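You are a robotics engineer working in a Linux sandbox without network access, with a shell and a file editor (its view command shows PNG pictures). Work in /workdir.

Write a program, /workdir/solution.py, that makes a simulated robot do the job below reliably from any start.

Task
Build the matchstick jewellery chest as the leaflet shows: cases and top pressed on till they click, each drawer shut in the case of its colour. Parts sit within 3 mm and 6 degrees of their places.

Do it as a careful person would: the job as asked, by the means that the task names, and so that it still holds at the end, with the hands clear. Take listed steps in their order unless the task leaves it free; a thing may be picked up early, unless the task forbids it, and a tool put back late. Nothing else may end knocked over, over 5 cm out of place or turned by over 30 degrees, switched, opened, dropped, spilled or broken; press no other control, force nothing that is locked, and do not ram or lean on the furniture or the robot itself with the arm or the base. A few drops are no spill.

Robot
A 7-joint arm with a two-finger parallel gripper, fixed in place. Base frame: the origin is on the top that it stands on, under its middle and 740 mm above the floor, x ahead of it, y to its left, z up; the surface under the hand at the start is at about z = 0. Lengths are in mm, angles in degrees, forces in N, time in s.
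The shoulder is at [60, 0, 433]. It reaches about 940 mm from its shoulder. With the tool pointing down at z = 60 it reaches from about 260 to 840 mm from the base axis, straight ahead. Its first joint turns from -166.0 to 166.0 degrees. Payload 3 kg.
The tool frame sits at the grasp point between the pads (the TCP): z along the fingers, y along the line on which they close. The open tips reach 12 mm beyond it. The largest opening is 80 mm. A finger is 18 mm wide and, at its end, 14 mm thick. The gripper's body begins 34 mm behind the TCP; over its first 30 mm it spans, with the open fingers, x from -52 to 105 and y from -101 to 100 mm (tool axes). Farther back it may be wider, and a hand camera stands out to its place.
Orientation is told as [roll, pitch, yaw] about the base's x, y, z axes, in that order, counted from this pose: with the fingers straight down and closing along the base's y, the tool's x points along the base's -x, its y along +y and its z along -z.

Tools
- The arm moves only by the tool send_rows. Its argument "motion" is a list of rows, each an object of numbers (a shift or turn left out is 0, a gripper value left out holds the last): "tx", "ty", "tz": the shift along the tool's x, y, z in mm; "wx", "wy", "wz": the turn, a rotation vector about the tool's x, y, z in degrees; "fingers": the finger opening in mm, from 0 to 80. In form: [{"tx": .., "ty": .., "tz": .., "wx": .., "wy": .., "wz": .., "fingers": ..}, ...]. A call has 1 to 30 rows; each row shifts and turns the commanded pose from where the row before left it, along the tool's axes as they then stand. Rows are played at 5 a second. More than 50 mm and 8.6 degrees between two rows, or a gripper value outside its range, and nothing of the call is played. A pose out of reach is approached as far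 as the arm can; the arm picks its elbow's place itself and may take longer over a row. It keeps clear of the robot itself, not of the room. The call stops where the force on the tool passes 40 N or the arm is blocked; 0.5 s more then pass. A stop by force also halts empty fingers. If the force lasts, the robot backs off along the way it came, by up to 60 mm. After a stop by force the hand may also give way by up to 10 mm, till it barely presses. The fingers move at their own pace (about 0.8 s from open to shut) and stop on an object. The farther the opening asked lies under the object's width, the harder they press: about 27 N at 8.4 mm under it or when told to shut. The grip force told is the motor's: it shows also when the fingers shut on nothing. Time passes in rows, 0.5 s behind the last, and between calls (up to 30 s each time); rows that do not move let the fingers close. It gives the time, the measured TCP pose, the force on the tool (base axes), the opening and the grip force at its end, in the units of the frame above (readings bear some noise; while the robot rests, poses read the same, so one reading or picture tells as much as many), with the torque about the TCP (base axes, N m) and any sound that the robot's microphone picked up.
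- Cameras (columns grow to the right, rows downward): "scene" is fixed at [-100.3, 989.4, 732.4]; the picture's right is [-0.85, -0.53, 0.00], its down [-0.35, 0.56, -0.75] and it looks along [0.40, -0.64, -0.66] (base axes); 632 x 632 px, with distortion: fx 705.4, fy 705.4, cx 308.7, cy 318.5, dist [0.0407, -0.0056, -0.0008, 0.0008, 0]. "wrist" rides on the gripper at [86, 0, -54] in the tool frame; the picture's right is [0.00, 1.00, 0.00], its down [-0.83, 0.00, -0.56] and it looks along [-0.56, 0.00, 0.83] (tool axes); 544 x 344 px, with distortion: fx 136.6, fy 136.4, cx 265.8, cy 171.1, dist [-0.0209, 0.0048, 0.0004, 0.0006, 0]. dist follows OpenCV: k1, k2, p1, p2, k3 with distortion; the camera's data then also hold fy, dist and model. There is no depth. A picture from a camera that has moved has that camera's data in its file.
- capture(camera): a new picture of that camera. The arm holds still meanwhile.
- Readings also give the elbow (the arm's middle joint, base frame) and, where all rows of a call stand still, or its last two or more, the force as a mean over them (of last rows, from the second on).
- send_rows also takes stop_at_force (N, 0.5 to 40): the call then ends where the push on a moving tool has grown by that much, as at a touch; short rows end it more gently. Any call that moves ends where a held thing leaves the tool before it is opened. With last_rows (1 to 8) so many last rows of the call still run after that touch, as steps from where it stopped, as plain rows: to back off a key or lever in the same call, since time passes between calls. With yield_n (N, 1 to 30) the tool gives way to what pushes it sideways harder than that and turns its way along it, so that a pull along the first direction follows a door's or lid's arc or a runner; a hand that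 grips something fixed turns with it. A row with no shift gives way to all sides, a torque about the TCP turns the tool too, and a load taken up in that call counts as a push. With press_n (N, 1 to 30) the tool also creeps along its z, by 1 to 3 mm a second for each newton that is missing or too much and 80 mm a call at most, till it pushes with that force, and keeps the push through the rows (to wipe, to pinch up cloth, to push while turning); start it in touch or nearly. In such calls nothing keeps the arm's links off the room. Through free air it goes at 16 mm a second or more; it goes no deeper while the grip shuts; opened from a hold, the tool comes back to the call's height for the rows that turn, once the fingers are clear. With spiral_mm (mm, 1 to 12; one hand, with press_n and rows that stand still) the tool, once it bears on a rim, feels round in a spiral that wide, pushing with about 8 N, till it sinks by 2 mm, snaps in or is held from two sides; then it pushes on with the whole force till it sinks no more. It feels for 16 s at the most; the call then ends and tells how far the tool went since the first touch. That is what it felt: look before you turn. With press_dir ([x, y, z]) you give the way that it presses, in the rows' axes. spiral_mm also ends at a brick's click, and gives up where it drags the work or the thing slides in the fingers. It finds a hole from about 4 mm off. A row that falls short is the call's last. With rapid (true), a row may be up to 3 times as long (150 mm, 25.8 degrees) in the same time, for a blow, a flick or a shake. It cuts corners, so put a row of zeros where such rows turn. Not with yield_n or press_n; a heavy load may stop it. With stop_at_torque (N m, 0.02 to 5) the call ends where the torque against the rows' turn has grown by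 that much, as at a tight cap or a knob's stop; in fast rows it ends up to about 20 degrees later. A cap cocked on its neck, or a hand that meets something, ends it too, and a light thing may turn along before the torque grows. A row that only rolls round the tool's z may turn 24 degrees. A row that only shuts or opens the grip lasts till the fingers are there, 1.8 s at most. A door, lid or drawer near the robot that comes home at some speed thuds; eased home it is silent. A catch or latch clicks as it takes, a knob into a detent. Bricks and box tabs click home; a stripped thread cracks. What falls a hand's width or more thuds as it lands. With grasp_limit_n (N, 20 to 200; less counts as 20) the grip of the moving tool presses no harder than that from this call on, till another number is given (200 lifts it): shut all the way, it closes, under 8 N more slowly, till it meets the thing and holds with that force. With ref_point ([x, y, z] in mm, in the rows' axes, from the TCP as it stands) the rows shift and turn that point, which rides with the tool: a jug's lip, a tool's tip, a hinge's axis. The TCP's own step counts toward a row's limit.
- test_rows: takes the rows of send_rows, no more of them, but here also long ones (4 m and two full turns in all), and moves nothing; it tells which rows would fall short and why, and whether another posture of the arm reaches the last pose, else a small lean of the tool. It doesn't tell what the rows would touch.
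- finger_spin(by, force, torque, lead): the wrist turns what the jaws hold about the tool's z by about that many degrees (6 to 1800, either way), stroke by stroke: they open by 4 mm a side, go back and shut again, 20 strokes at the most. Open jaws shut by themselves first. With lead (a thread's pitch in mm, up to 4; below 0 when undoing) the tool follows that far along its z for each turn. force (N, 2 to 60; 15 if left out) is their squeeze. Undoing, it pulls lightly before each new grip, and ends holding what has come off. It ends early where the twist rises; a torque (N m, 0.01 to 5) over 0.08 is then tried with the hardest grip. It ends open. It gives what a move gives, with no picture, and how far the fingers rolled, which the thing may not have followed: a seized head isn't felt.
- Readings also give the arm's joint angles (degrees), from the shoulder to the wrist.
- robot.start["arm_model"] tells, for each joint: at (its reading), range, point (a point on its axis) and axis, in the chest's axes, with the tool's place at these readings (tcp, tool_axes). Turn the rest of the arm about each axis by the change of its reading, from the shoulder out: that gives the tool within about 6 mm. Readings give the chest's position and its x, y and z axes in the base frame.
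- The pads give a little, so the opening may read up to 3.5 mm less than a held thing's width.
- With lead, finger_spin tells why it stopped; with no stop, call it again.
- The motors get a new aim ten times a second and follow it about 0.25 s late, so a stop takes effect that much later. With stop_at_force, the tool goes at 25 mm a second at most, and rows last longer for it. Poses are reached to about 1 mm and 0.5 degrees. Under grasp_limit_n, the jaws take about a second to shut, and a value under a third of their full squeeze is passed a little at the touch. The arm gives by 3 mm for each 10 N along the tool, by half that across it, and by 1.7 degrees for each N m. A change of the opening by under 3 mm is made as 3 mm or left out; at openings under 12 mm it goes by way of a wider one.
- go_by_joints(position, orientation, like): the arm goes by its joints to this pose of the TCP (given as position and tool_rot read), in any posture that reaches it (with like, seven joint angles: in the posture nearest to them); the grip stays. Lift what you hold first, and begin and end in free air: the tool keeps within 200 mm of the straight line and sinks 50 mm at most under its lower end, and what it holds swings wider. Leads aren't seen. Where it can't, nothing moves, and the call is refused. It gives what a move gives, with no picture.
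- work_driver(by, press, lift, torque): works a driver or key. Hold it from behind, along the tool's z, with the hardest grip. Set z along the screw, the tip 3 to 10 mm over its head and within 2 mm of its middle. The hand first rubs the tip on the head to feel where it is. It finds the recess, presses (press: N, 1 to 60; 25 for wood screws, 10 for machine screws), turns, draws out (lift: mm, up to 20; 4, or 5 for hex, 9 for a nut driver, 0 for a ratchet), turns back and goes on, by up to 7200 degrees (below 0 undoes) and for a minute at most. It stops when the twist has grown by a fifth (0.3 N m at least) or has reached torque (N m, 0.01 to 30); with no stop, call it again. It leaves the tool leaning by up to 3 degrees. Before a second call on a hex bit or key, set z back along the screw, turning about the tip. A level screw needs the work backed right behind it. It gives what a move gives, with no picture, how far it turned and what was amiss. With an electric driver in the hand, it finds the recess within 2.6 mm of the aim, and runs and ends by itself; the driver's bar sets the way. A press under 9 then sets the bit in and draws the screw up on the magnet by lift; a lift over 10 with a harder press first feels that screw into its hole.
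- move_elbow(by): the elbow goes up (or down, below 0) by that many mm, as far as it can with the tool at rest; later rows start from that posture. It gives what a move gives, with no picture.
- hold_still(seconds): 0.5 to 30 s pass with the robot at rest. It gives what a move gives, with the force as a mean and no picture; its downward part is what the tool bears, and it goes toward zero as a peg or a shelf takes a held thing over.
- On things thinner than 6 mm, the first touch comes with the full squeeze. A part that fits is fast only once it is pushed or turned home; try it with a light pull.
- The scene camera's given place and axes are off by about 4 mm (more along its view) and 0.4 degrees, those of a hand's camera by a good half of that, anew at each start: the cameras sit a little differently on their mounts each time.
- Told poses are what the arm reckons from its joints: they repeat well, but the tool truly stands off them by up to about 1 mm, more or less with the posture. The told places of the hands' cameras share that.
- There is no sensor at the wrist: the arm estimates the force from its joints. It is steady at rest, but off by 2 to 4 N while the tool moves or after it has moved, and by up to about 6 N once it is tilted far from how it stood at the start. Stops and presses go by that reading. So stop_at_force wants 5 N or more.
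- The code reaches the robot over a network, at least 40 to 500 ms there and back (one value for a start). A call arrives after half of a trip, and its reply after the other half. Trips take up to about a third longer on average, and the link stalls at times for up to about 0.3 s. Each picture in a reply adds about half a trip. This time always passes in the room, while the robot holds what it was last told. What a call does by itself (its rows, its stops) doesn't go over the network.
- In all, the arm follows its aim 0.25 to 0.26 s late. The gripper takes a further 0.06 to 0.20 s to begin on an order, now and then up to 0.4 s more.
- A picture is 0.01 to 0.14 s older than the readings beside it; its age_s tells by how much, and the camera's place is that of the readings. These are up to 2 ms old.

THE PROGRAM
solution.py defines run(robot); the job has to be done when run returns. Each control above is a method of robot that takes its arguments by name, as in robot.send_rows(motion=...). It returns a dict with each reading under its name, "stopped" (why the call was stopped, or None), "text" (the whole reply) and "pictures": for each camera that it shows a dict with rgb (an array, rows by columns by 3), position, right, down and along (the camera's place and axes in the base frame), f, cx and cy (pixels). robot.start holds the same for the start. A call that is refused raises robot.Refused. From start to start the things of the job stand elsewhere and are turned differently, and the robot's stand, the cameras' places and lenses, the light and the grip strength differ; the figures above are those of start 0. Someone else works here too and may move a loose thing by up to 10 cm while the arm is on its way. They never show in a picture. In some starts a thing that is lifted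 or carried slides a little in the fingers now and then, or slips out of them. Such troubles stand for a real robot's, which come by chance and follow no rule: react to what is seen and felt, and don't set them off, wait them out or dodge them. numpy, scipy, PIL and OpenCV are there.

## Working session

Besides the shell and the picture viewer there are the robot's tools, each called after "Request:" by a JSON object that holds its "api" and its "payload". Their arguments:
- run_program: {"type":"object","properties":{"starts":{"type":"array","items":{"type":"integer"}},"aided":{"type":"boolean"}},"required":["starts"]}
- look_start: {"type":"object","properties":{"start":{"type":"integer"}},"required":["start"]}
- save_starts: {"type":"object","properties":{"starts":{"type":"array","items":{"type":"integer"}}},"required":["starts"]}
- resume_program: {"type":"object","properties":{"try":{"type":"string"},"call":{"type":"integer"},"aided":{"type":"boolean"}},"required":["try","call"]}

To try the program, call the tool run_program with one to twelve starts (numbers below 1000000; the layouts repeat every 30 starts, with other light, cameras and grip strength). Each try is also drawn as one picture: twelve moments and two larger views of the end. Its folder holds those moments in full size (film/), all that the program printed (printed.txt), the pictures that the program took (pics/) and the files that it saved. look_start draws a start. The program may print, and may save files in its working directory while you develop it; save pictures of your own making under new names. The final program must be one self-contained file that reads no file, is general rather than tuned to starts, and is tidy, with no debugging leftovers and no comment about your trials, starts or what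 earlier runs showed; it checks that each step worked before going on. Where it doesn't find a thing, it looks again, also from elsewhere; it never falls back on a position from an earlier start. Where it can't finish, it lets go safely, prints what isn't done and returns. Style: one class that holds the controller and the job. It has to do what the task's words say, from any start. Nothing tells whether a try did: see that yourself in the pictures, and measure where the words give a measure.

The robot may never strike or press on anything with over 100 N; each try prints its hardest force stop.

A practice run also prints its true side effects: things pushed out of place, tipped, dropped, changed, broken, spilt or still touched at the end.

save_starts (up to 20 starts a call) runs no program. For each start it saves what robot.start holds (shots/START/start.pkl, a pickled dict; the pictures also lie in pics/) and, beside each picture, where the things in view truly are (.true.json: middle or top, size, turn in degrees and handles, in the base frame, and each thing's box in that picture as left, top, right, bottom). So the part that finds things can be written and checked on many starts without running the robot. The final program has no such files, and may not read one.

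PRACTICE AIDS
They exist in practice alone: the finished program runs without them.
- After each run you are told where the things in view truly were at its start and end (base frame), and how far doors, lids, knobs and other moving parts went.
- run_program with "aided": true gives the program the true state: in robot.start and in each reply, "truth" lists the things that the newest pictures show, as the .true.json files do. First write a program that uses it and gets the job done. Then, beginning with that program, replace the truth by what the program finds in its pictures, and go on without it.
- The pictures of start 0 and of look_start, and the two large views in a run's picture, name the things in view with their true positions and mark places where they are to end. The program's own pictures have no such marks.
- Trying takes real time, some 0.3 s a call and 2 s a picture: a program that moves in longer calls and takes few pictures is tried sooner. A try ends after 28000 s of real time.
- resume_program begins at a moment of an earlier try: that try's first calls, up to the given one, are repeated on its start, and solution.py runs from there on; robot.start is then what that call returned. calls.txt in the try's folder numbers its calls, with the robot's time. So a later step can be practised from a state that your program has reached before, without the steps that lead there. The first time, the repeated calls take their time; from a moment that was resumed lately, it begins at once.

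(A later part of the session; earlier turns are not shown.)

```bash
cd /workdir; cat runs/027_start6/log.txt | cut -c1-170; tail -5 runs/027_start6/printed.txt
```

```text
mount [1.22, -0.61, -2.24, -0.24, 0.07, 0.21] board [288.6 424.6  26.8] -0.12 err [ 1.6 -0.4 -0.2] a-0 t0/0
  FOUND 6 yellow case [ 77.5 280.8   0.1   0.    0.   -2.8] BAD [-0.3  0.2 -0.1] a-3 t0/0 6s
  FOUND 6 right cone [ 138.2 -304.4   -0.    -0.    -0.  -129.8] err [ 1.2 -0.1 -0.7] a0 t0/0 0s
  FOUND 8 left cone [ 138.1 -249.4   -0.     0.     0.   120.5] err [ 1.1 -0.1 -0.7] a0 t0/0 0s
take red case [-0.  0. 21.] [ -0.1  -0.    0.  121. ] #31 t58
 hover 9 red case 1.37/0.55 err [ 1.9 -0.1 -0.3] a-0 t0/0 
  held 10 [ 0.4 -0.5 -0.   0.4] 37.0/0.57 38.3/0.58 err [ 1.8 -0.1 -0.6] a-0 t1/0
  chest 10 [-0.4  0.1 -0.1 -0.2] 23.3/0.49 23.5/0.50 
  held 11 [0.2 0.  0.  0.3] 37.8/0.58 38.4/0.58 err [ 2.5 -0.2 -0. ] a-0 t0/0
  chest 11 [-0.4  0.4 -0.2  0.1] 22.1/0.48 21.8/0.47 
  pushed True [0.3 0.5 0.4] 3N
  chest 12 [-0.1  0.4 -0.2  0. ] 45.1/0.46 50.5/0.49 
PLACED red case 12 [ 0.2  0.1 -0.5  0.   0.3  0. ] 0.56 err [ 2.6 -0.  -0.1] a-0 t0/0 #58 t95
take green case [ 0.  0. 21.] [  0.4  -0.    0.  106.9] #58 t95
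 hover 13 green case 1.31/0.46 BAD [ 2.6 -0.2 -0.5] a0 t0/0 
  held 14 [-0.1 -0.3  0.3  0.8] 41.2/0.61 43.0/0.63 err [ 2.4  0.3 -0.6] a0 t1/1
  chest 14 [-0.1  0.3  0.  -0.1] 34.1/0.49 36.8/0.52 
  held 15 [-0.3  0.2 -0.1  0.2] 41.2/0.61 41.5/0.61 err [ 2.2  0.  -0.3] a-0 t0/1
  chest 15 [-0.3  0.5  0.1  0.1] 34.9/0.49 39.1/0.52 
  pushed True [ 0.2  0.6 -0.4] 8N
  chest 16 [ 0.1  0.5 -0.1  0.1] 52.6/0.47 55.4/0.49 
PLACED green case 16 [ 0.   0.  -0.5 -0.1  0.6  0. ] 0.60 err [ 1.8  0.1 -0.1] a-0 t0/0 #85 t130
take blue case [ 0.  0. 21.] [  0.2  -0.    0.  117.9] #85 t130
 hover 17 blue case 1.29/0.49 err [ 2.2 -0.  -0.4] a0 t0/0 
  held 18 [-0.1 -0.1  0.3  0.5] 46.9/0.68 48.5/0.70 BAD [ 2.6 -0.2 -0.6] a-0 t1/0
  chest 18 [0.1 0.2 0.  0.1] 39.5/0.47 41.0/0.48 
  held 19 [ 0.3 -0.2 -0.1  0.1] 47.2/0.68 47.6/0.69 err [ 2.3  0.1 -0.3] a0 t0/1
  chest 19 [ 0.3  0.5  0.1 -0. ] 41.2/0.49 43.2/0.50 
  pushed True [ 0.5  0.2 -0.3] 6N
  chest 20 [ 0.7  0.3 -0.   0.1] 66.5/0.52 68.7/0.53 
PLACED blue case 20 [-0.1 -0.  -0.3 -0.1  0.5  0.1] 0.63 err [ 2.4 -0.1 -0. ] a-0 t0/0 #111 t164
take yellow case [ 0.  0. 21.] [ -2.8  -0.    0.  114.4] #111 t164
 hover 21 yellow case 1.44/0.61 err [ 1.9 -0.3 -0.1] a-0 t0/0 
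  held 22 [-0.1 -0.5  0.1  0.2] 45.2/0.66 45.6/0.66 err [ 2.4 -0.1  0.2] a-0 t0/0
  chest 22 [ 0.3  0.1  0.1 -0.1] 55.8/0.56 57.1/0.56 
  held 23 [-0.3  0.   0.   0.1] 44.7/0.65 45.0/0.65 err [1.6 0.  0.4] a-0 t0/0
  chest 23 [0.  0.2 0.2 0.2] 61.6/0.58 62.0/0.58 
  pushed True [-0.2  0.3  0.1] 1N
  chest 24 [0.4 0.6 0.1 0.1] 86.1/0.59 87.2/0.59 
PLACED yellow case 24 [ 0.1  0.  -0.2 -0.   0.2 -0. ] 0.66 err [2.1 0.2 0.2] a0 t0/0 #137 t201
take top [ 0.  0. 15.] [90.1 -0.   0.   9.2] #137 t201
 hover 25 top 1.27/0.53 err [ 1.2  0.1 -0.7] a-0 t0/0 
  held 26 [-0.  -0.6 -0.   0.5] 28.7/0.46 29.3/0.47 err [1.2 0.3 0.4] a0 t0/0
  chest 26 [0.1 0.4 0.2 0.2] 41.1/0.53 43.5/0.55 
  held 27 [0.5 0.2 0.1 0.1] 26.1/0.44 26.6/0.44 err [ 1.6  1.  -0.5] a0 t0/0
  chest 27 [-0.1  0.6  0.  -0. ] 42.0/0.58 42.5/0.58 
  pushed False [0.2 0.9 1.5] 8N
  pushed True [-0.1  0.9  0.1] 17N
  chest 28 [-0.2  0.5  0.2 -0.2] 63.9/0.54 63.7/0.53 
PLACED top 28 [ 0.  -0.1  0.2 -0.4 -0.  -0.2] 0.54 err [ 1.4  0.2 -0.3] a-0 t0/0 #167 t241
take red drawer [-2.  0. 15.] [-0.  -0.   0.  78.5] #167 t241
 hover 29 red drawer 1.32/0.64 err [ 1.4 -0.5  0.7] a-0 t0/0 
  held 30 [ 0.1 -0.6 -0.2 -0.2] 29.6/0.51 30.3/0.52 err [1.5 0.  0.5] a-0 t0/0
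take red drawer [-25.    0.   16.5] [180.   60.    0.   40.8] #184 t272
 hover 31 red drawer 1.49/0.77 err [ 0.6 -0.9  0.4] a-0 t0/0 
  held 32 [-0.   0.6 -0.  -0. ] 38.5/0.73 38.7/0.73 err [ 0.3 -0.2 -0.3] a-0 t0/0
  chest 32 [-0.5 -0.5  0.3 -0. ] 117.2/0.64 115.9/0.63 
  held 33 [ 0.3  0.1 -0.  -0. ] 39.1/0.74 39.4/0.74 err [ 0.9 -0.8 -0.5] a-0 t0/0
  chest 33 [-0.6 -0.4  0.1 -0.1] 98.3/0.60 98.9/0.60 
  held 34 [-0.2  0.2 -0.  -0. ] 29.6/0.75 29.7/0.75 err [ 0.5 -0.2 -0.4] a-0 t0/0
  chest 34 [-0.3 -0.6 -0.1  0. ] 101.3/0.59 101.4/0.59 
  fed (-46.5, 0, 1.3) [-46.4  -0.3   0.8] [-1.1  0.5  0.6]
  held 35 [ 0.2 -0.1 -0.  -0. ] 27.0/0.74 27.2/0.74 err [0.6 0.  0.6] a-0 t0/0
  chest 35 [-0.7 -0.5  0.3  0.1] 139.6/0.61 140.4/0.62 
  fed (-40, 0, 1.3) [-39.8  -0.1   0.5] [-0.3  0.2  0.2]
  chest 36 [-0.2 -0.6  0.1  0. ] 99.5/0.54 99.9/0.54 
PLACED red drawer 36 [ 0.2  0.1 -0.  -0.   0.   0. ] 0.37 err [-0.  -1.1 -0.1] a-0 t0/0 #215 t331
take green drawer [-2.   0.  16.4] [180.   10.    0.   71.1] #215 t331
 hover 37 green drawer 1.37/0.65 err [ 1.1 -0.5  0.8] a-0 t0/0 
  held 38 [ 0.1  0.7 -0.1  0.2] 19.2/0.46 19.8/0.48 err [ 0.8 -0.3  0.3] a-0 t0/0
take green drawer [-25.    0.   16.5] [180.   60.    0.   40.8] #231 t361
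 hover 39 green drawer 1.49/0.76 err [ 0.6 -0.4  0.4] a0 t0/0 
  held 40 [-0.3  0.7 -0.1 -0.1] 39.6/0.75 39.2/0.74 err [ 1.2 -0.6 -0.1] a-0 t0/0
  chest 40 [-0.  -0.3  0.1  0.1] 88.8/0.47 89.7/0.47 
  held 41 [0.1 0.3 0.1 0. ] 39.8/0.75 39.9/0.75 err [ 0.7 -0.2  0. ] a-0 t0/0
  chest 41 [-0.4 -0.5  0.1  0.1] 85.1/0.45 90.4/0.47 
  held 42 [-0.1 -0.2  0.   0. ] 30.5/0.76 30.4/0.76 err [ 0.7 -0.8 -0.3] a-0 t0/0
  chest 42 [-0.1 -0.7  0.1  0.1] 94.3/0.45 93.7/0.45 
  fed (-46.5, 0, 1.3) [-46.4   0.3   0.8] [ 1.2 -0.5  0.9]
  held 43 [ 0. -0. -0. -0.] 26.8/0.73 27.0/0.74 err [ 1.  -0.9 -0.2] a-0 t0/0
  chest 43 [ 0.  -0.5  0.   0.1] 105.9/0.45 102.8/0.45 
  fed (-40, 0, 1.3) [-40.1   0.    1.1] [-1.   0.3 -2.3]
  chest 44 [-0.2 -0.2  0.   0.1] 96.2/0.43 99.7/0.44 
PLACED green drawer 44 [ 0.4 -0.1 -0.   0.   0.  -0. ] 0.38 err [-0.   0.4 -0.2] a-0 t0/0 #263 t412
take blue drawer [-2.   0.  17.9] [ 0.2 30.   0.  78. ] #263 t412
 hover 45 blue drawer 0.00/0.09 False lost blue drawer
  missing 45 ['blue drawer'] 0s
  FOUND 46 blue drawer [  34.3 -246.6   -0.1    0.     0.     1.4] err [ 0.4 -0.3  0.3] a-1 t0/0 1s
take blue drawer [-2.  0. 15.] [ 1.4 -0.   0.  78. ] #272 t430
 hover 47 blue drawer 1.35/0.68 err [ 1.2 -0.4  0.4] a-1 t0/0 
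  held 48 [ 0.3 -0.5 -0.  -0.1] 33.5/0.55 33.5/0.55 err [ 2.  -0.5  0. ] a0 t0/0
take blue drawer [-25.    0.   16.5] [180.   60.    0.   40.8] #292 t464
 hover 49 blue drawer 1.50/0.76 err [ 0.9 -0.5  0.4] a-0 t0/0 
  held 50 [-0.2  0.7  0.1  0.1] 38.2/0.73 40.9/0.65 err [ 0.6 -0.7  0.1] a0 t0/0
  chest 50 [ 0.3 -0.3 -0.1  0.1] 67.9/0.49 68.1/0.50 
  held 51 [ 0.2  0.1 -0.1 -0.1] 39.0/0.74 40.4/0.63 err [ 0.2 -0.8  0.5] a0 t0/0
  chest 51 [-0.1 -0.4  0.1  0.1] 74.0/0.51 73.5/0.50 
  held 52 [-0.  -0.2 -0.  -0. ] 29.9/0.75 31.2/0.78 err [ 0.5  0.1 -0.1] a-0 t0/0
  chest 52 [ 0.  -0.2  0.1  0. ] 72.2/0.49 72.5/0.49 
  fed (-46.5, 0, 1.3) [-46.6  -0.3   1.1] [ 0.5 -0.1  1.8]
  held 53 [-0.   0.2  0.   0. ] 26.7/0.73 27.5/0.76 err [ 0.8 -0.6 -0.4] a-0 t0/0
  chest 53 [ 0.2 -0.4 -0.1  0. ] 73.8/0.49 73.6/0.49 
  fed (-40, 0, 1.3) [-40.5   0.2   0.9] [ 0.1 -1.5 -0.6]
  chest 54 [ 0.4 -0.3 -0.   0.1] 93.2/0.48 83.5/0.44 
PLACED blue drawer 54 [ 0.3 -0.1 -0.  -0.  -0.   0. ] 0.40 err [ 0.4  0.2 -0.3] a-0 t0/0 #327 t521
take yellow drawer [-2.   0.  16.4] [ 0.  10.   0.  87.2] #327 t521
 hover 55 yellow drawer 1.45/0.67 err [ 2.  -0.1  0.3] a-0 t0/0 
  held 56 [-0.2 -0.4  0.  -0.2] 27.4/0.48 27.9/0.48 err [1.2 0.2 0.1] a-0 t0/0
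take yellow drawer [-25.    0.   16.5] [180.   60.    0.   40.8] #345 t558
 hover 57 yellow drawer 1.63/0.82 err [ 0.7 -0.3  0.4] a-0 t0/0 
  held 58 [-0.4  0.5  0.   0. ] 39.0/0.74 39.0/0.74 err [ 0.9 -0.8  0.3] a-0 t0/0
  chest 58 [ 0.4 -0.1 -0.4 -0. ] 46.7/0.52 48.5/0.53 
  held 59 [0.1 0.3 0.1 0.2] 40.5/0.76 40.8/0.77 err [ 0.6 -0.  -0.3] a-0 t0/0
  chest 59 [ 0.2 -0.1 -0.3 -0.1] 48.9/0.54 49.2/0.54 
  held 60 [-0.1  0.1  0.  -0. ] 30.7/0.76 30.8/0.76 err [ 0.6 -0.5 -0.4] a-0 t0/0
  chest 60 [ 0.3 -0.3 -0.4  0. ] 51.0/0.55 51.2/0.55 
  fed (-46.5, 0, 1.3) [-46.7   0.2   1.3] [-1.6  1.8 -1.5]
  held 61 [ 0.1  0.2 -0.  -0. ] 28.5/0.77 28.5/0.77 err [ 0.7 -0.   0.4] a-0 t0/0
  chest 61 [ 0.4 -0.2 -0.5  0. ] 53.1/0.56 53.5/0.56 
  fed (-40, 0, 1.3) [-40.7  -0.5   1.2] [ 0.3  0.1 -0.2]
  chest 62 [ 0.3 -0.4 -0.3 -0.1] 68.2/0.49 68.4/0.49 
PLACED yellow drawer 62 [ 0.1 -0.   0.   0.   0.   0. ] 0.50 err [ 0.4 -0.8 -0.6] a-0 t0/0 #377 t610
take mirror [-0.  0. 42.] [ 0.1 15.   0.  90.1] #377 t610
 hover 63 mirror 1.05/0.47 err [ 1.5 -0.5 -0.1] a-0 t0/0 
  held 64 [-0.1 -0.2 -0.1 -0.1] 21.6/0.50 22.1/0.51 err [ 1.4 -0.4 -0.3] a-0 t0/0
  chest 64 [ 0.1 -0.1 -0.2  0.1] 36.1/0.40 39.5/0.42 
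  held 65 [ 0.5 -0.3  0.   0.1] 21.0/0.49 21.1/0.50 BAD [ 2.7 -0.5 -0.1] a0 t0/0
  chest 65 [ 0.4 -0.2 -0.2  0.1] 35.7/0.40 38.0/0.40 
  pushed False [ 0.5  0.3 -0.1] 7N
  chest 66 [ 0.3 -0.3  0.  -0.1] 27.3/0.40 28.3/0.39 
PLACED mirror 66 [-0.5  0.4 -0.1 -0.2 -0.1 -0.1] 0.59 BAD [ 2.8 -0.8 -0.4] a-0 t0/0 #407 t656
take left cone [-1.5  0.  18. ] [120.5  40.    0.   31.1] #407 t656
 hover 67 left cone 1.67/0.72 err [ 1.2 -0.2 -0.7] a0 t0/0 
  held 68 [ 0.2  0.4  0.  -0. ] 2.2/0.70 2.3/0.72 err [ 1.3 -0.6  0.1] a0 t0/0
  chest 68 [-0.4 -0.  -0.1  0. ] 13.3/0.49 12.5/0.47 
  held 69 [-0.2  0.3 -0.  -0. ] 1.9/0.59 1.9/0.58 err [ 0.8 -0.1 -0.6] a0 t0/0
  chest 69 [ 0.  -0.2  0.   0.1] 14.3/0.47 14.2/0.46 
  pushed False [-0.3  0.8  0.1] 8N
  chest 70 [-0.4 -0.2 -0.  -0.3] 13.2/0.44 13.5/0.45 
PLACED left cone 70 [-0.2 -0.1  0.   0.  -0.  -0. ] 0.55 err [ 1.  -0.5 -0.7] a0 t0/0 #439 t702
take right cone [-1.5 -0.  18. ] [110.2  40.    0.   27.5] #439 t702
 hover 71 right cone 1.65/0.69 err [ 1.1 -0.5 -0.7] a0 t0/0 
  held 72 [-0.1  0.6 -0.  -0. ] 2.0/0.63 2.0/0.65 err [ 1.1 -0.2  0.1] a0 t0/0
  chest 72 [-0.2 -0.  -0.2 -0.2] 11.6/0.47 12.5/0.49 
  held 73 [-0.   0.1 -0.  -0. ] 1.8/0.58 1.9/0.66 err [ 1.5 -0.6 -0.4] a0 t0/0
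  chest 73 [ 0.   0.  -0.2  0. ] 13.3/0.49 13.9/0.50 
  pushed False [-0.3 -0.1  0.7] 8N
  chest 74 [-0.3  0.4 -0.1  0.2] 13.7/0.45 12.6/0.46 
PLACED right cone 74 [-0.4 -0.4  0.1  0.   0.  -0. ] 0.60 err [ 0.9 -0.  -0.8] a0 t0/0 #470 t747
END cpu 112
```

View /workdir/runs/027_start6/film.png

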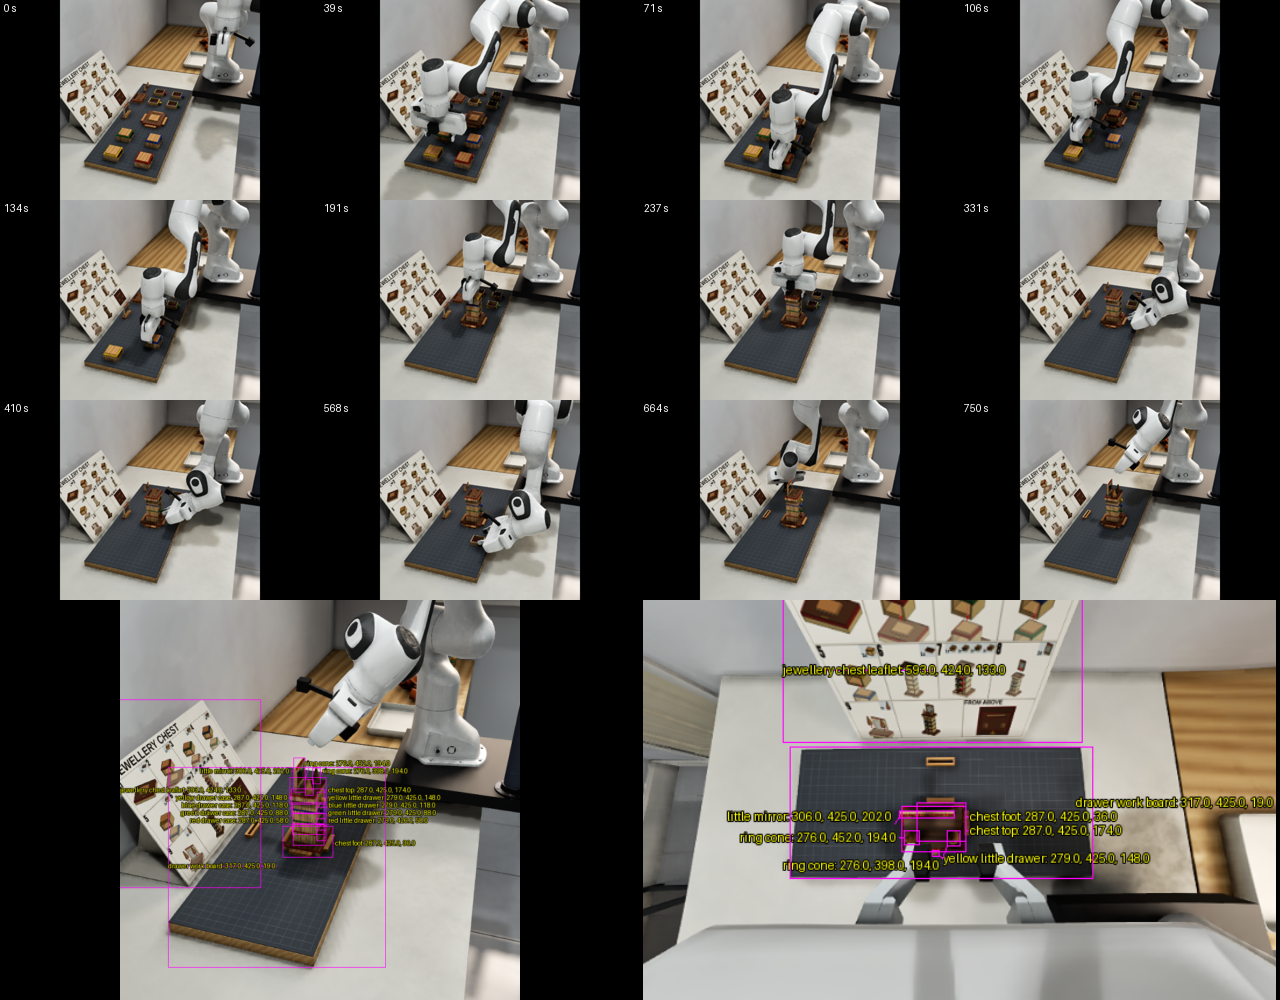

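Request:
{"api": "run_program", "payload": {"starts": [2,11,10,1,9,15], "aided": true}}

```text
start 2: the program ran to its end; ended at 920 s after 505 calls; force stops 0; side effects: none; picture: runs/028_start2/film.png
truly, at the start (base frame, mm): red little drawer middle [328.0, 230.0, 36.0], turned -90.0 degrees; green little drawer middle [228.0, 330.0, 36.0], turned -90.0 degrees; blue little drawer middle [228.0, 230.0, 36.0], turned -90.0 degrees; yellow little drawer middle [328.0, 330.0, 36.0], turned -90.0 degrees; little mirror middle [429.0, 475.0, 60.0], turned -90.0 degrees; ring cone middle [425.0, 225.0, 45.0], turned -90.0 degrees; ring cone middle [425.0, 170.0, 45.0], turned -90.0 degrees; red drawer case middle [237.0, 755.0, 44.0], turned -90.0 degrees; green drawer case middle [367.0, 635.0, 44.0], turned -90.0 degrees; blue drawer case middle [237.0, 635.0, 44.0], turned -90.0 degrees; yellow drawer case middle [367.0, 755.0, 44.0], turned -90.0 degrees; chest top middle [425.0, 315.0, 40.0], turned -90.0 degrees; chest foot middle [287.0, 475.0, 36.0], turned -90.0 degrees; drawer work board middle [317.0, 475.0, 19.0], turned -90.0 degrees; jewellery chest leaflet middle [587.0, 475.0, 133.0], turned -90.0 degrees
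truly, at the end (base frame, mm): red little drawer middle [278.0, 475.0, 58.0], turned -91.0 degrees; green little drawer middle [278.0, 475.0, 88.0], turned -91.0 degrees; blue little drawer middle [279.0, 475.0, 118.0], turned -91.0 degrees; yellow little drawer middle [279.0, 475.0, 148.0], turned -91.0 degrees; little mirror middle [307.0, 475.0, 202.0], turned -90.0 degrees; ring cone middle [276.0, 502.0, 194.0], turned -14.0 degrees; ring cone middle [276.0, 449.0, 194.0], turned 52.0 degrees; red drawer case middle [287.0, 475.0, 58.0], turned -90.0 degrees; green drawer case middle [287.0, 475.0, 88.0], turned -90.0 degrees; blue drawer case middle [287.0, 475.0, 118.0], turned -91.0 degrees; yellow drawer case middle [287.0, 475.0, 148.0], turned -91.0 degrees; chest top middle [287.0, 475.0, 174.0], turned -91.0 degrees; chest foot middle [287.0, 475.0, 36.0], turned -90.0 degrees; drawer work board middle [317.0, 475.0, 19.0], turned -90.0 degrees; jewellery chest leaflet middle [587.0, 475.0, 133.0], turned -90.0 degrees

start 11: the program ran to its end; ended at 525 s after 457 calls; force stops 0; side effects: none; picture: runs/028_start11/film.png
truly, at the start (base frame, mm): red little drawer middle [328.0, 180.0, 36.0], turned -90.0 degrees; green little drawer middle [228.0, 280.0, 36.0], turned -90.0 degrees; blue little drawer middle [228.0, 180.0, 36.0], turned -90.0 degrees; yellow little drawer middle [328.0, 280.0, 36.0], turned -90.0 degrees; little mirror middle [429.0, 425.0, 60.0], turned -90.0 degrees; ring cone middle [425.0, 175.0, 45.0], turned -90.0 degrees; ring cone middle [425.0, 120.0, 45.0], turned -90.0 degrees; red drawer case middle [237.0, 705.0, 44.0], turned -90.0 degrees; green drawer case middle [367.0,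 585.0, 44.0], turned -90.0 degrees; blue drawer case middle [237.0, 585.0, 44.0], turned -90.0 degrees; yellow drawer case middle [367.0, 705.0, 44.0], turned -90.0 degrees; chest top middle [425.0, 265.0, 40.0], turned -90.0 degrees; chest foot middle [287.0, 425.0, 36.0], turned -90.0 degrees; drawer work board middle [317.0, 425.0, 19.0], turned -90.0 degrees
truly, at the end (base frame, mm): red little drawer middle [328.0, 180.0, 36.0], turned -90.0 degrees; green little drawer middle [228.0, 280.0, 36.0], turned -90.0 degrees; blue little drawer middle [228.0, 180.0, 36.0], turned -90.0 degrees; yellow little drawer middle [328.0, 280.0, 36.0], turned -90.0 degrees; little mirror middle [429.0, 425.0, 60.0], turned -90.0 degrees; ring cone middle [425.0, 175.0, 45.0], turned -90.0 degrees; ring cone middle [425.0, 120.0, 45.0], turned -90.0 degrees; red drawer case middle [287.0, 425.0, 58.0], turned -90.0 degrees; green drawer case middle [287.0, 425.0, 88.0], turned -90.0 degrees; blue drawer case middle [287.0, 425.0, 118.0], turned -90.0 degrees; yellow drawer case middle [287.0, 425.0, 148.0], turned -90.0 degrees; chest top middle [425.0, 265.0, 40.0], turned -90.0 degrees; jewellery chest leaflet middle [592.0, 419.0, 133.0], turned -93.0 degrees; drawer work board middle [317.0, 425.0, 19.0], turned -90.0 degrees; chest foot middle [287.0, 425.0, 36.0], turned -90.0 degrees

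start 10: the program ran to its end; ended at 762 s after 482 calls; force stops 0; side effects: none; picture: runs/028_start10/film.png
truly, at the start (base frame, mm): red little drawer middle [278.0, 180.0, 36.0], turned -90.0 degrees; green little drawer middle [178.0, 280.0, 36.0], turned -90.0 degrees; blue little drawer middle [178.0, 180.0, 36.0], turned -90.0 degrees; yellow little drawer middle [278.0, 280.0, 36.0], turned -90.0 degrees; little mirror middle [379.0, 425.0, 60.0], turned -90.0 degrees; ring cone middle [375.0, 175.0, 45.0], turned -90.0 degrees; ring cone middle [375.0, 120.0, 45.0], turned -90.0 degrees; red drawer case middle [187.0, 705.0, 44.0], turned -90.0 degrees; green drawer case middle [317.0, 585.0, 44.0], turned -90.0 degrees; blue drawer case middle [187.0, 585.0, 44.0], turned -90.0 degrees; yellow drawer case middle [317.0, 705.0, 44.0], turned -90.0 degrees; chest top middle [375.0, 265.0, 40.0], turned -90.0 degrees; chest foot middle [237.0, 425.0, 36.0], turned -90.0 degrees; drawer work board middle [267.0, 425.0, 19.0], turned -90.0 degrees; jewellery chest leaflet middle [545.0, 338.0, 133.0], turned -91.0 degrees
truly, at the end (base frame, mm): red little drawer middle [229.0, 425.0, 58.0], turned -91.0 degrees; green little drawer middle [229.0, 425.0, 88.0], turned -90.0 degrees; blue little drawer middle [229.0, 425.0, 118.0], turned -90.0 degrees; yellow little drawer middle [229.0, 426.0, 148.0], turned -90.0 degrees; little mirror middle [256.0, 425.0, 202.0], turned -90.0 degrees; ring cone middle [226.0, 399.0, 194.0], turned -18.0 degrees; ring cone middle [226.0, 452.0, 194.0], turned -26.0 degrees; red drawer case middle [237.0, 425.0, 58.0], turned -91.0 degrees; green drawer case middle [237.0, 425.0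, 88.0], turned -90.0 degrees; blue drawer case middle [237.0, 425.0, 118.0], turned -90.0 degrees; yellow drawer case middle [237.0, 425.0, 148.0], turned -90.0 degrees; chest top middle [237.0, 425.0, 174.0], turned -90.0 degrees; chest foot middle [237.0, 425.0, 36.0], turned -90.0 degrees; drawer work board middle [267.0, 425.0, 19.0], turned -90.0 degrees; jewellery chest leaflet middle [545.0, 338.0, 133.0], turned -91.0 degrees

start 1: the program ran to its end; ended at 740 s after 497 calls; force stops 0; side effects: none; picture: runs/028_start1/film.png
truly, at the start (base frame, mm): red little drawer middle [359.0, -34.0, 36.0], turned -135.0 degrees; green little drawer middle [360.0, 107.0, 36.0], turned -135.0 degrees; blue little drawer middle [289.0, 36.0, 36.0], turned -135.0 degrees; yellow little drawer middle [430.0, 36.0, 36.0], turned -135.0 degrees; little mirror middle [604.0, 68.0, 60.0], turned -135.0 degrees; ring cone middle [424.0, -106.0, 45.0], turned -135.0 degrees; ring cone middle [385.0, -145.0, 45.0], turned -135.0 degrees; red drawer case middle [666.0, 401.0, 44.0], turned -135.0 degrees; green drawer case middle [673.0, 225.0, 44.0], turned -135.0 degrees; blue drawer case middle [581.0, 317.0, 44.0], turned -135.0 degrees; yellow drawer case middle [758.0, 310.0, 44.0], turned -135.0 degrees; chest top middle [488.0, -43.0, 40.0], turned -135.0 degrees; jewellery chest leaflet middle [747.0, -15.0, 133.0], turned -137.0 degrees; chest foot middle [503.0, 168.0, 36.0], turned -135.0 degrees; drawer work board middle [525.0, 147.0, 19.0], turned -135.0 degrees
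truly, at the end (base frame, mm): red little drawer middle [498.0, 174.0, 58.0], turned -135.0 degrees; green little drawer middle [498.0, 174.0, 88.0], turned -135.0 degrees; blue little drawer middle [497.0, 174.0, 118.0], turned -135.0 degrees; yellow little drawer middle [498.0, 174.0, 148.0], turned -135.0 degrees; little mirror middle [517.0, 155.0, 202.0], turned -135.0 degrees; ring cone middle [515.0, 195.0, 194.0], turned -80.0 degrees; ring cone middle [477.0, 157.0, 194.0], turned 11.0 degrees; red drawer case middle [504.0, 168.0, 58.0], turned -135.0 degrees; green drawer case middle [504.0, 168.0, 88.0], turned -135.0 degrees; blue drawer case middle [504.0, 168.0, 118.0], turned -135.0 degrees; yellow drawer case middle [504.0, 168.0, 148.0], turned -135.0 degrees; chest top middle [504.0, 168.0, 174.0], turned -135.0 degrees; chest foot middle [504.0, 168.0, 36.0], turned -135.0 degrees; drawer work board middle [525.0, 147.0, 19.0], turned -135.0 degrees; jewellery chest leaflet middle [747.0, -15.0, 133.0], turned -137.0 degrees

start 9: the program ran to its end; ended at 748 s after 478 calls; force stops 0; side effects: none; picture: runs/028_start9/film.png
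truly, at the start (base frame, mm): red little drawer middle [230.0, -228.0, 36.0], turned 180.0 degrees; green little drawer middle [330.0, -128.0, 36.0], turned 180.0 degrees; blue little drawer middle [230.0, -128.0, 36.0], turned 180.0 degrees; yellow little drawer middle [330.0, -228.0, 36.0], turned 180.0 degrees; little mirror middle [475.0, -329.0, 60.0], turned 180.0 degrees; ring cone middle [225.0, -325.0, 45.0], turned 180.0 degrees; ring cone middle [170.0, -325.0, 45.0], turned 180.0 degrees; red drawer case middle [755.0, -137.0, 44.0], turned 180.0 degrees; green drawer case middle [635.0, -267.0, 44.0], turned 180.0 degrees; blue drawer case middle [635.0, -137.0, 44.0], turned 180.0 degrees; yellow drawer case middle [755.0, -267.0, 44.0], turned 180.0 degrees; chest top middle [315.0, -325.0, 40.0], turned 180.0 degrees; chest foot middle [475.0, -187.0, 36.0], turned 180.0 degrees; drawer work board middle [475.0, -217.0, 19.0], turned 180.0 degrees; jewellery chest leaflet middle [515.0, -497.0, 133.0], turned -180.0 degrees
truly, at the end (base frame, mm): red little drawer middle [476.0, -179.0, 58.0], turned 179.0 degrees; green little drawer middle [475.0, -179.0, 88.0], turned 180.0 degrees; blue little drawer middle [475.0, -179.0, 118.0], turned 180.0 degrees; yellow little drawer middle [475.0, -179.0, 148.0], turned 180.0 degrees; little mirror middle [475.0, -206.0, 202.0], turned 180.0 degrees; ring cone middle [448.0, -176.0, 194.0], turned -104.0 degrees; ring cone middle [502.0, -177.0, 194.0], turned 109.0 degrees; red drawer case middle [475.0, -187.0, 58.0], turned 179.0 degrees; green drawer case middle [475.0, -187.0, 88.0], turned 180.0 degrees; blue drawer case middle [475.0, -187.0, 118.0], turned 180.0 degrees; yellow drawer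 case middle [475.0, -187.0, 148.0], turned 180.0 degrees; chest top middle [475.0, -187.0, 174.0], turned 180.0 degrees; chest foot middle [475.0, -187.0, 36.0], turned 180.0 degrees; drawer work board middle [475.0, -217.0, 19.0], turned 180.0 degrees; jewellery chest leaflet middle [515.0, -497.0, 133.0], turned -180.0 degrees

start 15: the program ran to its end; ended at 30 s after 6 calls; force stops 0; side effects: none; picture: runs/028_start15/film.png
truly, at the start (base frame, mm): red little drawer middle [328.0, 130.0, 36.0], turned -90.0 degrees; green little drawer middle [228.0, 230.0, 36.0], turned -90.0 degrees; blue little drawer middle [228.0, 130.0, 36.0], turned -90.0 degrees; yellow little drawer middle [328.0, 230.0, 36.0], turned -90.0 degrees; little mirror middle [429.0, 375.0, 60.0], turned -90.0 degrees; ring cone middle [425.0, 125.0, 45.0], turned -90.0 degrees; ring cone middle [425.0, 70.0, 45.0], turned -90.0 degrees; red drawer case middle [237.0, 655.0, 44.0], turned -90.0 degrees; green drawer case middle [367.0, 535.0, 44.0], turned -90.0 degrees; blue drawer case middle [237.0, 535.0, 44.0], turned -90.0 degrees; yellow drawer case middle [367.0, 655.0, 44.0], turned -90.0 degrees; chest top middle [425.0, 215.0, 40.0], turned -90.0 degrees; jewellery chest leaflet middle [582.0, 403.0, 133.0], turned -90.0 degrees; drawer work board middle [317.0, 375.0, 19.0], turned -90.0 degrees; chest foot middle [287.0, 375.0, 36.0], turned -90.0 degrees
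truly, at the end (base frame, mm): red little drawer middle [328.0, 130.0, 36.0], turned -90.0 degrees; green little drawer middle [228.0, 230.0, 36.0], turned -90.0 degrees; blue little drawer middle [228.0, 130.0, 36.0], turned -90.0 degrees; yellow little drawer middle [328.0, 230.0, 36.0], turned -90.0 degrees; little mirror middle [429.0, 375.0, 60.0], turned -90.0 degrees; ring cone middle [425.0, 125.0, 45.0], turned -90.0 degrees; ring cone middle [425.0, 70.0, 45.0], turned -90.0 degrees; red drawer case middle [237.0, 655.0, 44.0], turned -90.0 degrees; green drawer case middle [367.0, 535.0, 44.0], turned -90.0 degrees; blue drawer case middle [237.0, 535.0, 44.0], turned -90.0 degrees; yellow drawer case middle [367.0, 655.0, 44.0], turned -90.0 degrees; chest top middle [425.0, 215.0, 40.0], turned -90.0 degrees; white tray middle [177.0, -435.0, 15.0], turned -90.0 degrees
```

```bash
cd /workdir; for d in runs/028_*; do echo == $d; grep -v -E "^  (held|chest|fed|pushed True)|^ hover.* err|^take|^PLACED.* err" $d/log.txt | cut -c1-190 | head -60; done
```

```text
== runs/028_start1
mount [-0.79, 3.23, 2.75, -0.2, -0.1, -0.12] board [502.5 167.8  26.4] -45.00 err [-0.2 -0.5 -0.6] a-0 t0/0
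  FOUND 6 left cone [ 138.  -249.6    0.1   -0.    -0.  -175.6] err [-0.1 -0.5 -1. ] a0 t0/0 1s
  FOUND 8 right cone [ 137.5 -304.8    0.     0.     0.   154.4] err [-0.7 -0.6 -1.1] a0 t0/0 0s
  pushed False [0.2 0.4 1.7] 10N
PLACED green drawer 42 [ 1.5  0.1  0.   0.   0.  -0. ] 0.35 BAD [-2.  -1.8 -0.2] a1 t0/0 #246 t365
 hover 51 yellow drawer 1.45/0.65 BAD [-2.5 -1.1  0.2] a0 t0/0 
  pushed False [ 0.8 -0.2 -0.2] 8N
  SLID 65 [ 1.8  1.7 -0.7  1.7] -0.3/0.08 0.4/0.21 1.1/0.30 err [-0.4 -1.5 -0.9] a0 t2/1
  pushed False [-0.1  0.5 -0.2] 8N
  pushed False [-0.7  0.3 10.3] 10N
  pushed False [-0.5  0.3 10.4] 8N
  SLID 72 [ 3.3 -0.5  3.1 -9.3] 0.0/0.16 0.5/0.23 1.5/0.40 BAD [-2.7  2.6  1.9] a0 t9/0
PRINT the right cone cannot be lined up with its seat
  SLID 73 [-0.2 -0.4 -0.2 -4.4] 1.2/0.37 2.4/0.53 2.3/0.53 BAD [-2.4  2.5  1.9] a0 t4/9
  pushed False [0.  0.6 8.5] 8N
  SLID 77 [1.5 1.4 0.1 1.9] 0.1/0.16 1.1/0.30 1.5/0.38 err [-0.8 -0.8 -0.2] a0 t2/2
  pushed False [ 0.1 -0.3  0.7] 8N
END cpu 123
== runs/028_start10
mount [1.78, 2.39, -3.48, 0.19, -0.15, -0.25] board [238.2 426.2  26.6] 0.08 err [ 1.2  1.2 -0.4] a0 t0/0
  FOUND 6 right cone [ 137.8 -250.1   -0.     0.     0.   108.6] err [ 1.4  1.3 -0.9] a0 t0/0 1s
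  FOUND 8 left cone [ 137.9 -305.4    0.     0.     0.    58.1] err [ 1.5  1.  -0.9] a0 t0/0 0s
  pushed False [0.4 0.4 1.3] 8N
  SLID 38 [ 0.2 -1.  -0.2  1.3] 16.2/0.43 18.0/0.46 err [-0.3  0.9 -0.3] a-0 t1/0
  SLID 43 [-0.2 -0.3 -0.4  1.1] 25.0/0.70 27.5/0.60 err [ 0.7  0.9 -0.7] a0 t1/0
  JAM (-40, 0, 1.3) [-39.9   0.5   0.7] [-0.3  0.   0.4]
  JAM (-46.5, 0, 1.9) [-49.3  -0.4   1.1] [-0.7  0.5 -0.5]
  pushed False [ 0.7  0.4 -0.2] 10N
  #414 test would fall short: row 11, 12 (row 11: joint 5 at its end (1 is at the shoulder); short by 7.0 mm and 7.0 degrees; no clear posture reaches the last po
  #415 test would fall short: row 10 (row 10: joint 5 at its end (1 is at the shoulder); short by 97.0 mm and 4.0 degrees; no clear posture reaches the last pose 
  #416 test would fall short: row 10, 11 (row 10: joint 5 at its end (1 is at the shoulder); short by 6.0 mm and 8.0 degrees; no clear posture reaches the last po
  #417 test would fall short: row 11 (row 11: joint 5 at its end (1 is at the shoulder); short by 36.0 mm and 7.0 degrees; no clear posture reaches the last pose 
  #418 test would fall short: row 10 (row 10: joint 5 at its end (1 is at the shoulder); short by 22.0 mm and 17.0 degrees; no clear posture reaches the last pose
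  #419 test would fall short: row 10 (row 10: joint 5 at its end (1 is at the shoulder); short by 30.0 mm and 15.0 degrees; no clear posture reaches the last pose
  travel False 2.3s [ 136.6 -306.1   57.6] [ 61.   7.   0. 138.  19.  44.  47.]
  LEANS 0.6 74 [ 1.  -0.2 -0.3  0.1] 6.4/0.27 10.7/0.37 err [ 2.1  1.  -0.7] a0 t1/0
  pushed False [-1.3  0.5  0.6] 8N
  pushed False [-0.5 -0.1 -0. ] 10N
END cpu 124
== runs/028_start11
mount [-2.8, 0.55, 2.2, 0.13, -0.21, 0.1] board [286.3 425.6  25.2] 0.12 err [-0.7  0.6 -1.8] a0 t0/0
  FOUND 6 red case [-50.6 280.3  -0.1   0.    0.    0.1] BAD [-1.9  0.8 -1.8] a0 t0/0 5s
  FOUND 6 right cone [ 138.3 -249.8   -0.     0.     0.   150.1] err [ 0.1  1.  -2.3] a0 t0/0 1s
  FOUND 8 left cone [ 137.7 -306.2   -0.     0.     0.   172.7] err [-0.3 -0.4 -2.3] a0 t0/0 0s
  SLID 15 [-0.1  0.  -1.1  1.4] 24.5/0.41 29.6/0.46 err [-0.4  0.7 -2.2] a0 t1/0
 hover 26 top 0.00/0.17 False lost top
  missing 26 ['top'] 0s
  FOUND 27 top [ 137.2 -160.4    0.     0.     0.     0.2] err [-1.1  0.4 -2.2] a0 t0/0 1s
 hover 28 top 0.00/0.17 False lost top
  missing 28 ['top'] 0s
  FOUND 29 top [ 137.4 -160.4    0.1    0.     0.     0.4] err [-1.   0.5 -2.2] a0 t0/0 0s
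 hover 30 top 0.00/0.17 False lost top
  missing 30 ['top'] 0s
  FOUND 31 top [ 137.3 -160.1    0.1    0.     0.     0.1] err [-1.   0.7 -2.1] a0 t0/0 0s
 hover 32 top 0.00/0.17 False lost top
  missing 32 ['top'] 0s
  missing 33 ['top'] 0s
  FOUND 34 top [ 137.2 -160.6    0.1    0.     0.    -0.2] err [-1.1  0.2 -2.2] a-0 t0/0 0s
 hover 35 top 0.00/0.17 False lost top
  missing 35 ['top'] 0s
  FOUND 36 top [ 137.4 -160.4    0.     0.     0.    -0.2] err [-0.9  0.4 -2.2] a-0 t0/0 0s
 hover 37 top 0.00/0.18 False lost top
  missing 37 ['top'] 0s
  missing 38 ['top'] 0s
  FOUND 39 top [ 137.6 -160.5    0.1    0.     0.     0.2] err [-0.8  0.3 -2.1] a0 t0/0 0s
 hover 40 top 0.00/0.18 False lost top
  missing 40 ['top'] 0s
  FOUND 41 top [ 137.3 -160.6    0.1    0.     0.     0.1] err [-1.   0.2 -2.2] a0 t0/0 0s
 hover 42 top 0.00/0.20 False lost top
  missing 42 ['top'] 0s
PRINT no way to take the top
  FOUND 43 top [ 137.5 -160.1    0.1    0.     0.    -0. ] err [-0.8  0.8 -2.1] a0 t0/0 0s
 hover 44 top 0.00/0.17 False lost top
  missing 44 ['top'] 0s
  FOUND 45 top [ 137.1 -160.1    0.1    0.     0.     0.1] err [-1.2  0.7 -2.2] a0 t0/0 0s
 hover 46 top 0.00/0.15 False lost top
  missing 46 ['top'] 0s
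  FOUND 47 top [ 137.4 -160.     0.     0.     0.     0.3] err [-0.9  0.8 -2.2] a0 t0/0 0s
 hover 48 top 0.00/0.15 False lost top
  missing 48 ['top'] 0s
  FOUND 49 top [ 137.5 -161.1    0.1    0.     0.    -0.1] err [-0.8 -0.2 -2.2] a-0 t0/0 0s
 hover 50 top 0.00/0.18 False lost top
  missing 50 ['top'] 0s
  FOUND 51 top [ 137.5 -160.1    0.1    0.     0.     0.1] err [-0.8  0.7 -2.1] a0 t0/0 0s
 hover 52 top 0.00/0.17 False lost top
  missing 52 ['top'] 0s
  missing 53 ['top'] 0s
  FOUND 54 top [ 137.3 -160.3    0.1    0.     0.     0.1] err [-1.   0.5 -2.2] a0 t0/0 0s
 hover 55 top 0.00/0.16 False lost top
  missing 55 ['top'] 0s
  FOUND 56 top [ 137.1 -160.5    0.     0.     0.    -0. ] err [-1.2  0.4 -2.2] a0 t0/0 0s
 hover 57 top 0.00/0.17 False lost top
  missing 57 ['top'] 0s
  FOUND 58 top [ 137.6 -160.3    0.     0.     0.     0.2] err [-0.8  0.5 -2.2] a0 t0/0 0s
 hover 59 top 0.00/0.16 False lost top
  missing 59 ['top'] 0s
PRINT no way to take the top
  FOUND 60 top [ 137.4 -160.4    0.     0.     0.    -0.1] err [-0.9  0.4 -2.2] a-0 t0/0 0s
 hover 61 top 0.00/0.19 False lost top
  missing 61 ['top'] 0s
== runs/028_start15
Traceback (most recent call last):
  File "solution.py", line 1313, in run
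    try: Logged(Spy(robot)).build(); log('END cpu %.0f' % time.process_time())
         ~~~~~~~~~~~~~~~~~~~~~~~~^^
  File "solution.py", line 1211, in build
    whole = self.find_board()
  File "solution.py", line 775, in find_board
    raise RuntimeError('the work board is not in sight')
RuntimeError: the work board is not in sight

== runs/028_start2
mount [-0.45, -2.5, -0.38, -0.09, -0.08, 0.21] board [286.6 472.9  27.1] -0.20 err [-0.4 -2.1  0.1] a-0 t0/0
  FOUND 6 top [ 138.1 -159.9   -0.     0.     0.     0. ] BAD [-0.9 -2.4 -0.5] a-0 t0/0 3s
  FOUND 6 red drawer [  47.9 -244.9    0.2    0.     0.     0.1] BAD [-1.4 -2.1  0.7] a-0 t0/0 3s
  FOUND 6 left cone [ 138.9 -249.7    0.     0.     0.    71.6] err [-0.4 -2.3 -0.4] a0 t0/0 0s
  FOUND 6 right cone [ 138.8 -305.1   -0.     0.     0.   127.7] BAD [-0.6 -2.6 -0.5] a0 t0/0 0s
  SLID 20 [ -5.2  -1.2  10.7 -14.6] 2.1/0.17 5.1/0.21 6.1/0.21 BAD [-3.6 -1.2 10.4] a1 t14/11
  SLID 21 [ 0.4 -0.1 -9.   0.8] 18.0/0.34 41.9/0.63 42.0/0.64 err [-0.8 -2.   1. ] a0 t1/1
  LEANS 0.8 22 [ 0.5 -0.   5.9 -0.8] 28.4/0.36 39.3/0.44 BAD [ 0.2 -2.1 -2. ] a-1 t1/0
  pushed False [-0.1  0.3  0.6] 11N
  pushed False [0.5 0.7 0.4] 24N
  PRESSED False 34N
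  SLID 25 [ 0.1  1.2 -5.8  3. ] 9.8/0.25 25.0/0.43 24.5/0.42 err [-0.3 -1.8  1. ] a0 t3/1
  pushed False [0.3 0.7 1.5] 9N
  SLID 43 [ 0.1 -1.1 -2.5 -1.1] 29.2/0.49 35.5/0.57 35.7/0.57 err [-0.8 -1.3 -0.1] a-0 t1/1
  SLID 45 [-1.4  1.5  0.2 -0.4] 35.8/0.68 39.8/0.66 err [-1.4 -1.8  0.3] a0 t0/0
PLACED blue drawer 49 [ 0.2  0.1  0.  -0.  -0.  -0. ] 0.35 BAD [-1.7 -2.1  0.4] a0 t0/0 #330 t600
  pushed False [ 0.2  0.5 -0.6] 9N
  pushed False [-0.7  0.6  0.2] 8N
  SLID 67 [ 1.6  0.9  2.  -0.3] 0.2/0.19 1.7/0.46 err [-0.5 -1.4  1.5] a0 t1/0
PRINT the right cone cannot be lined up with its seat
  pushed False [-0.3 -0.3  0.8] 12N
END cpu 106
== runs/028_start9
mount [-2.57, -2.66, 3.62, 0.0, -0.09, -0.19] board [ 473.9 -188.    26.9] -90.01 err [ 1.  -1.1 -0.1] a-0 t0/0
  FOUND 6 left cone [ 137.4 -305.    -0.    -0.    -0.  -166.5] err [ 0.3 -1.1 -0.6] a0 t0/0 1s
  FOUND 8 right cone [ 137.4 -250.1   -0.     0.     0.    43.6] err [ 0.4 -1.2 -0.6] a0 t0/0 0s
 hover 13 green case 1.17/0.42 BAD [ 2.4 -1.1 -0.1] a1 t0/0 
  SLID 19 [-0.   0.1 -0.8  1. ] 43.1/0.59 48.0/0.64 err [ 0.6 -1.2 -0.6] a0 t1/0
  pushed False [0.6 0.5 1.9] 8N
  SLID 31 [ 0.4 -1.  -3.1 -0.8] 20.5/0.38 31.3/0.51 31.4/0.51 err [ 0.4 -0.7 -0.2] a0 t1/1
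PRINT the red drawer does not shut
  LEANS 0.4 43 [-0.  -0.8  0.6 -0.1] 76.7/0.39 90.8/0.43 err [ 1.  -1.9  0.5] a-0 t0/0
  SLID 47 [ 0.1 -1.   0.2 -0.7] 36.5/0.63 41.1/0.61 err [ 0.5 -1.2 -0. ] a-0 t1/0
  SLID 55 [-0.2 -1.2 -4.8 -1.9] 16.7/0.33 29.5/0.49 29.9/0.49 err [ 0.3 -1.  -0.3] a-0 t2/2
  SLID 63 [ 0.2 -0.8  0.2  2.4] 16.9/0.40 21.8/0.47 21.7/0.47 err [ 0.2 -0.8 -0.1] a1 t2/0
  SLID 64 [ 0.7 -0.3  0.4 -2.1] 18.5/0.43 20.5/0.46 20.3/0.45 err [ 1.7 -1.1  0.1] a1 t2/2
  pushed False [ 0.4  0.7 -0.6] 9N
  #398 test would fall short: row 9 (row 9: joint 5 at its end (1 is at the shoulder); short by 11.0 mm and 7.0 degrees; no clear posture reaches the last pose fr
  #399 test would fall short: row 9 (row 9: joint 5 at its end (1 is at the shoulder); short by 14.0 mm and 6.0 degrees; no clear posture reaches the last pose fr
  #400 test would fall short: row 9 (row 9: joint 5 at its end (1 is at the shoulder); short by 12.0 mm and 8.0 degrees; no clear posture reaches the last pose fr
  #401 test would fall short: row 10 (row 10: joint 5 at its end (1 is at the shoulder); short by 19.0 mm and 7.0 degrees; no clear posture reaches the last pose 
  #402 test would fall short: row 9 (row 9: joint 5 at its end (1 is at the shoulder); short by 9.0 mm and 8.0 degrees; no clear posture reaches the last pose fro
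  #403 test would fall short: row 8 (row 8: joint 5 at its end (1 is at the shoulder); short by 16.0 mm and 7.0 degrees; no clear posture reaches the last pose fr
  travel False 2.2s [ 135.9 -305.4   57.6] [-14.   7. -16. 138.  21.  46.  44.]
  SLID 69 [-0.7  0.5 -1.3  3.8] 1.1/0.35 2.5/0.53 2.5/0.53 err [-0.3 -2.1 -1.3] a0 t4/4
  pushed False [-0.6  0.5 -0.9] 12N
  pushed False [-0.8  0.   0.3] 10N
END cpu 126
```

```bash
cd /workdir; ls runs/028_start15 runs/028_start15/pics; cd dev/v2; export OMP_NUM_THREADS=1; python sv.py 28 11 "[26,27]" 1 2 1
```

```text
runs/028_start15:
calls.txt
film
film.png
log.txt
pics
printed.txt
solution.py

runs/028_start15/pics:
000_scene.json
000_scene.png
000_wrist.json
000_wrist.png
003_scene.json
003_scene.png
006_scene.json
006_scene.png
009_scene.json
009_scene.png
```

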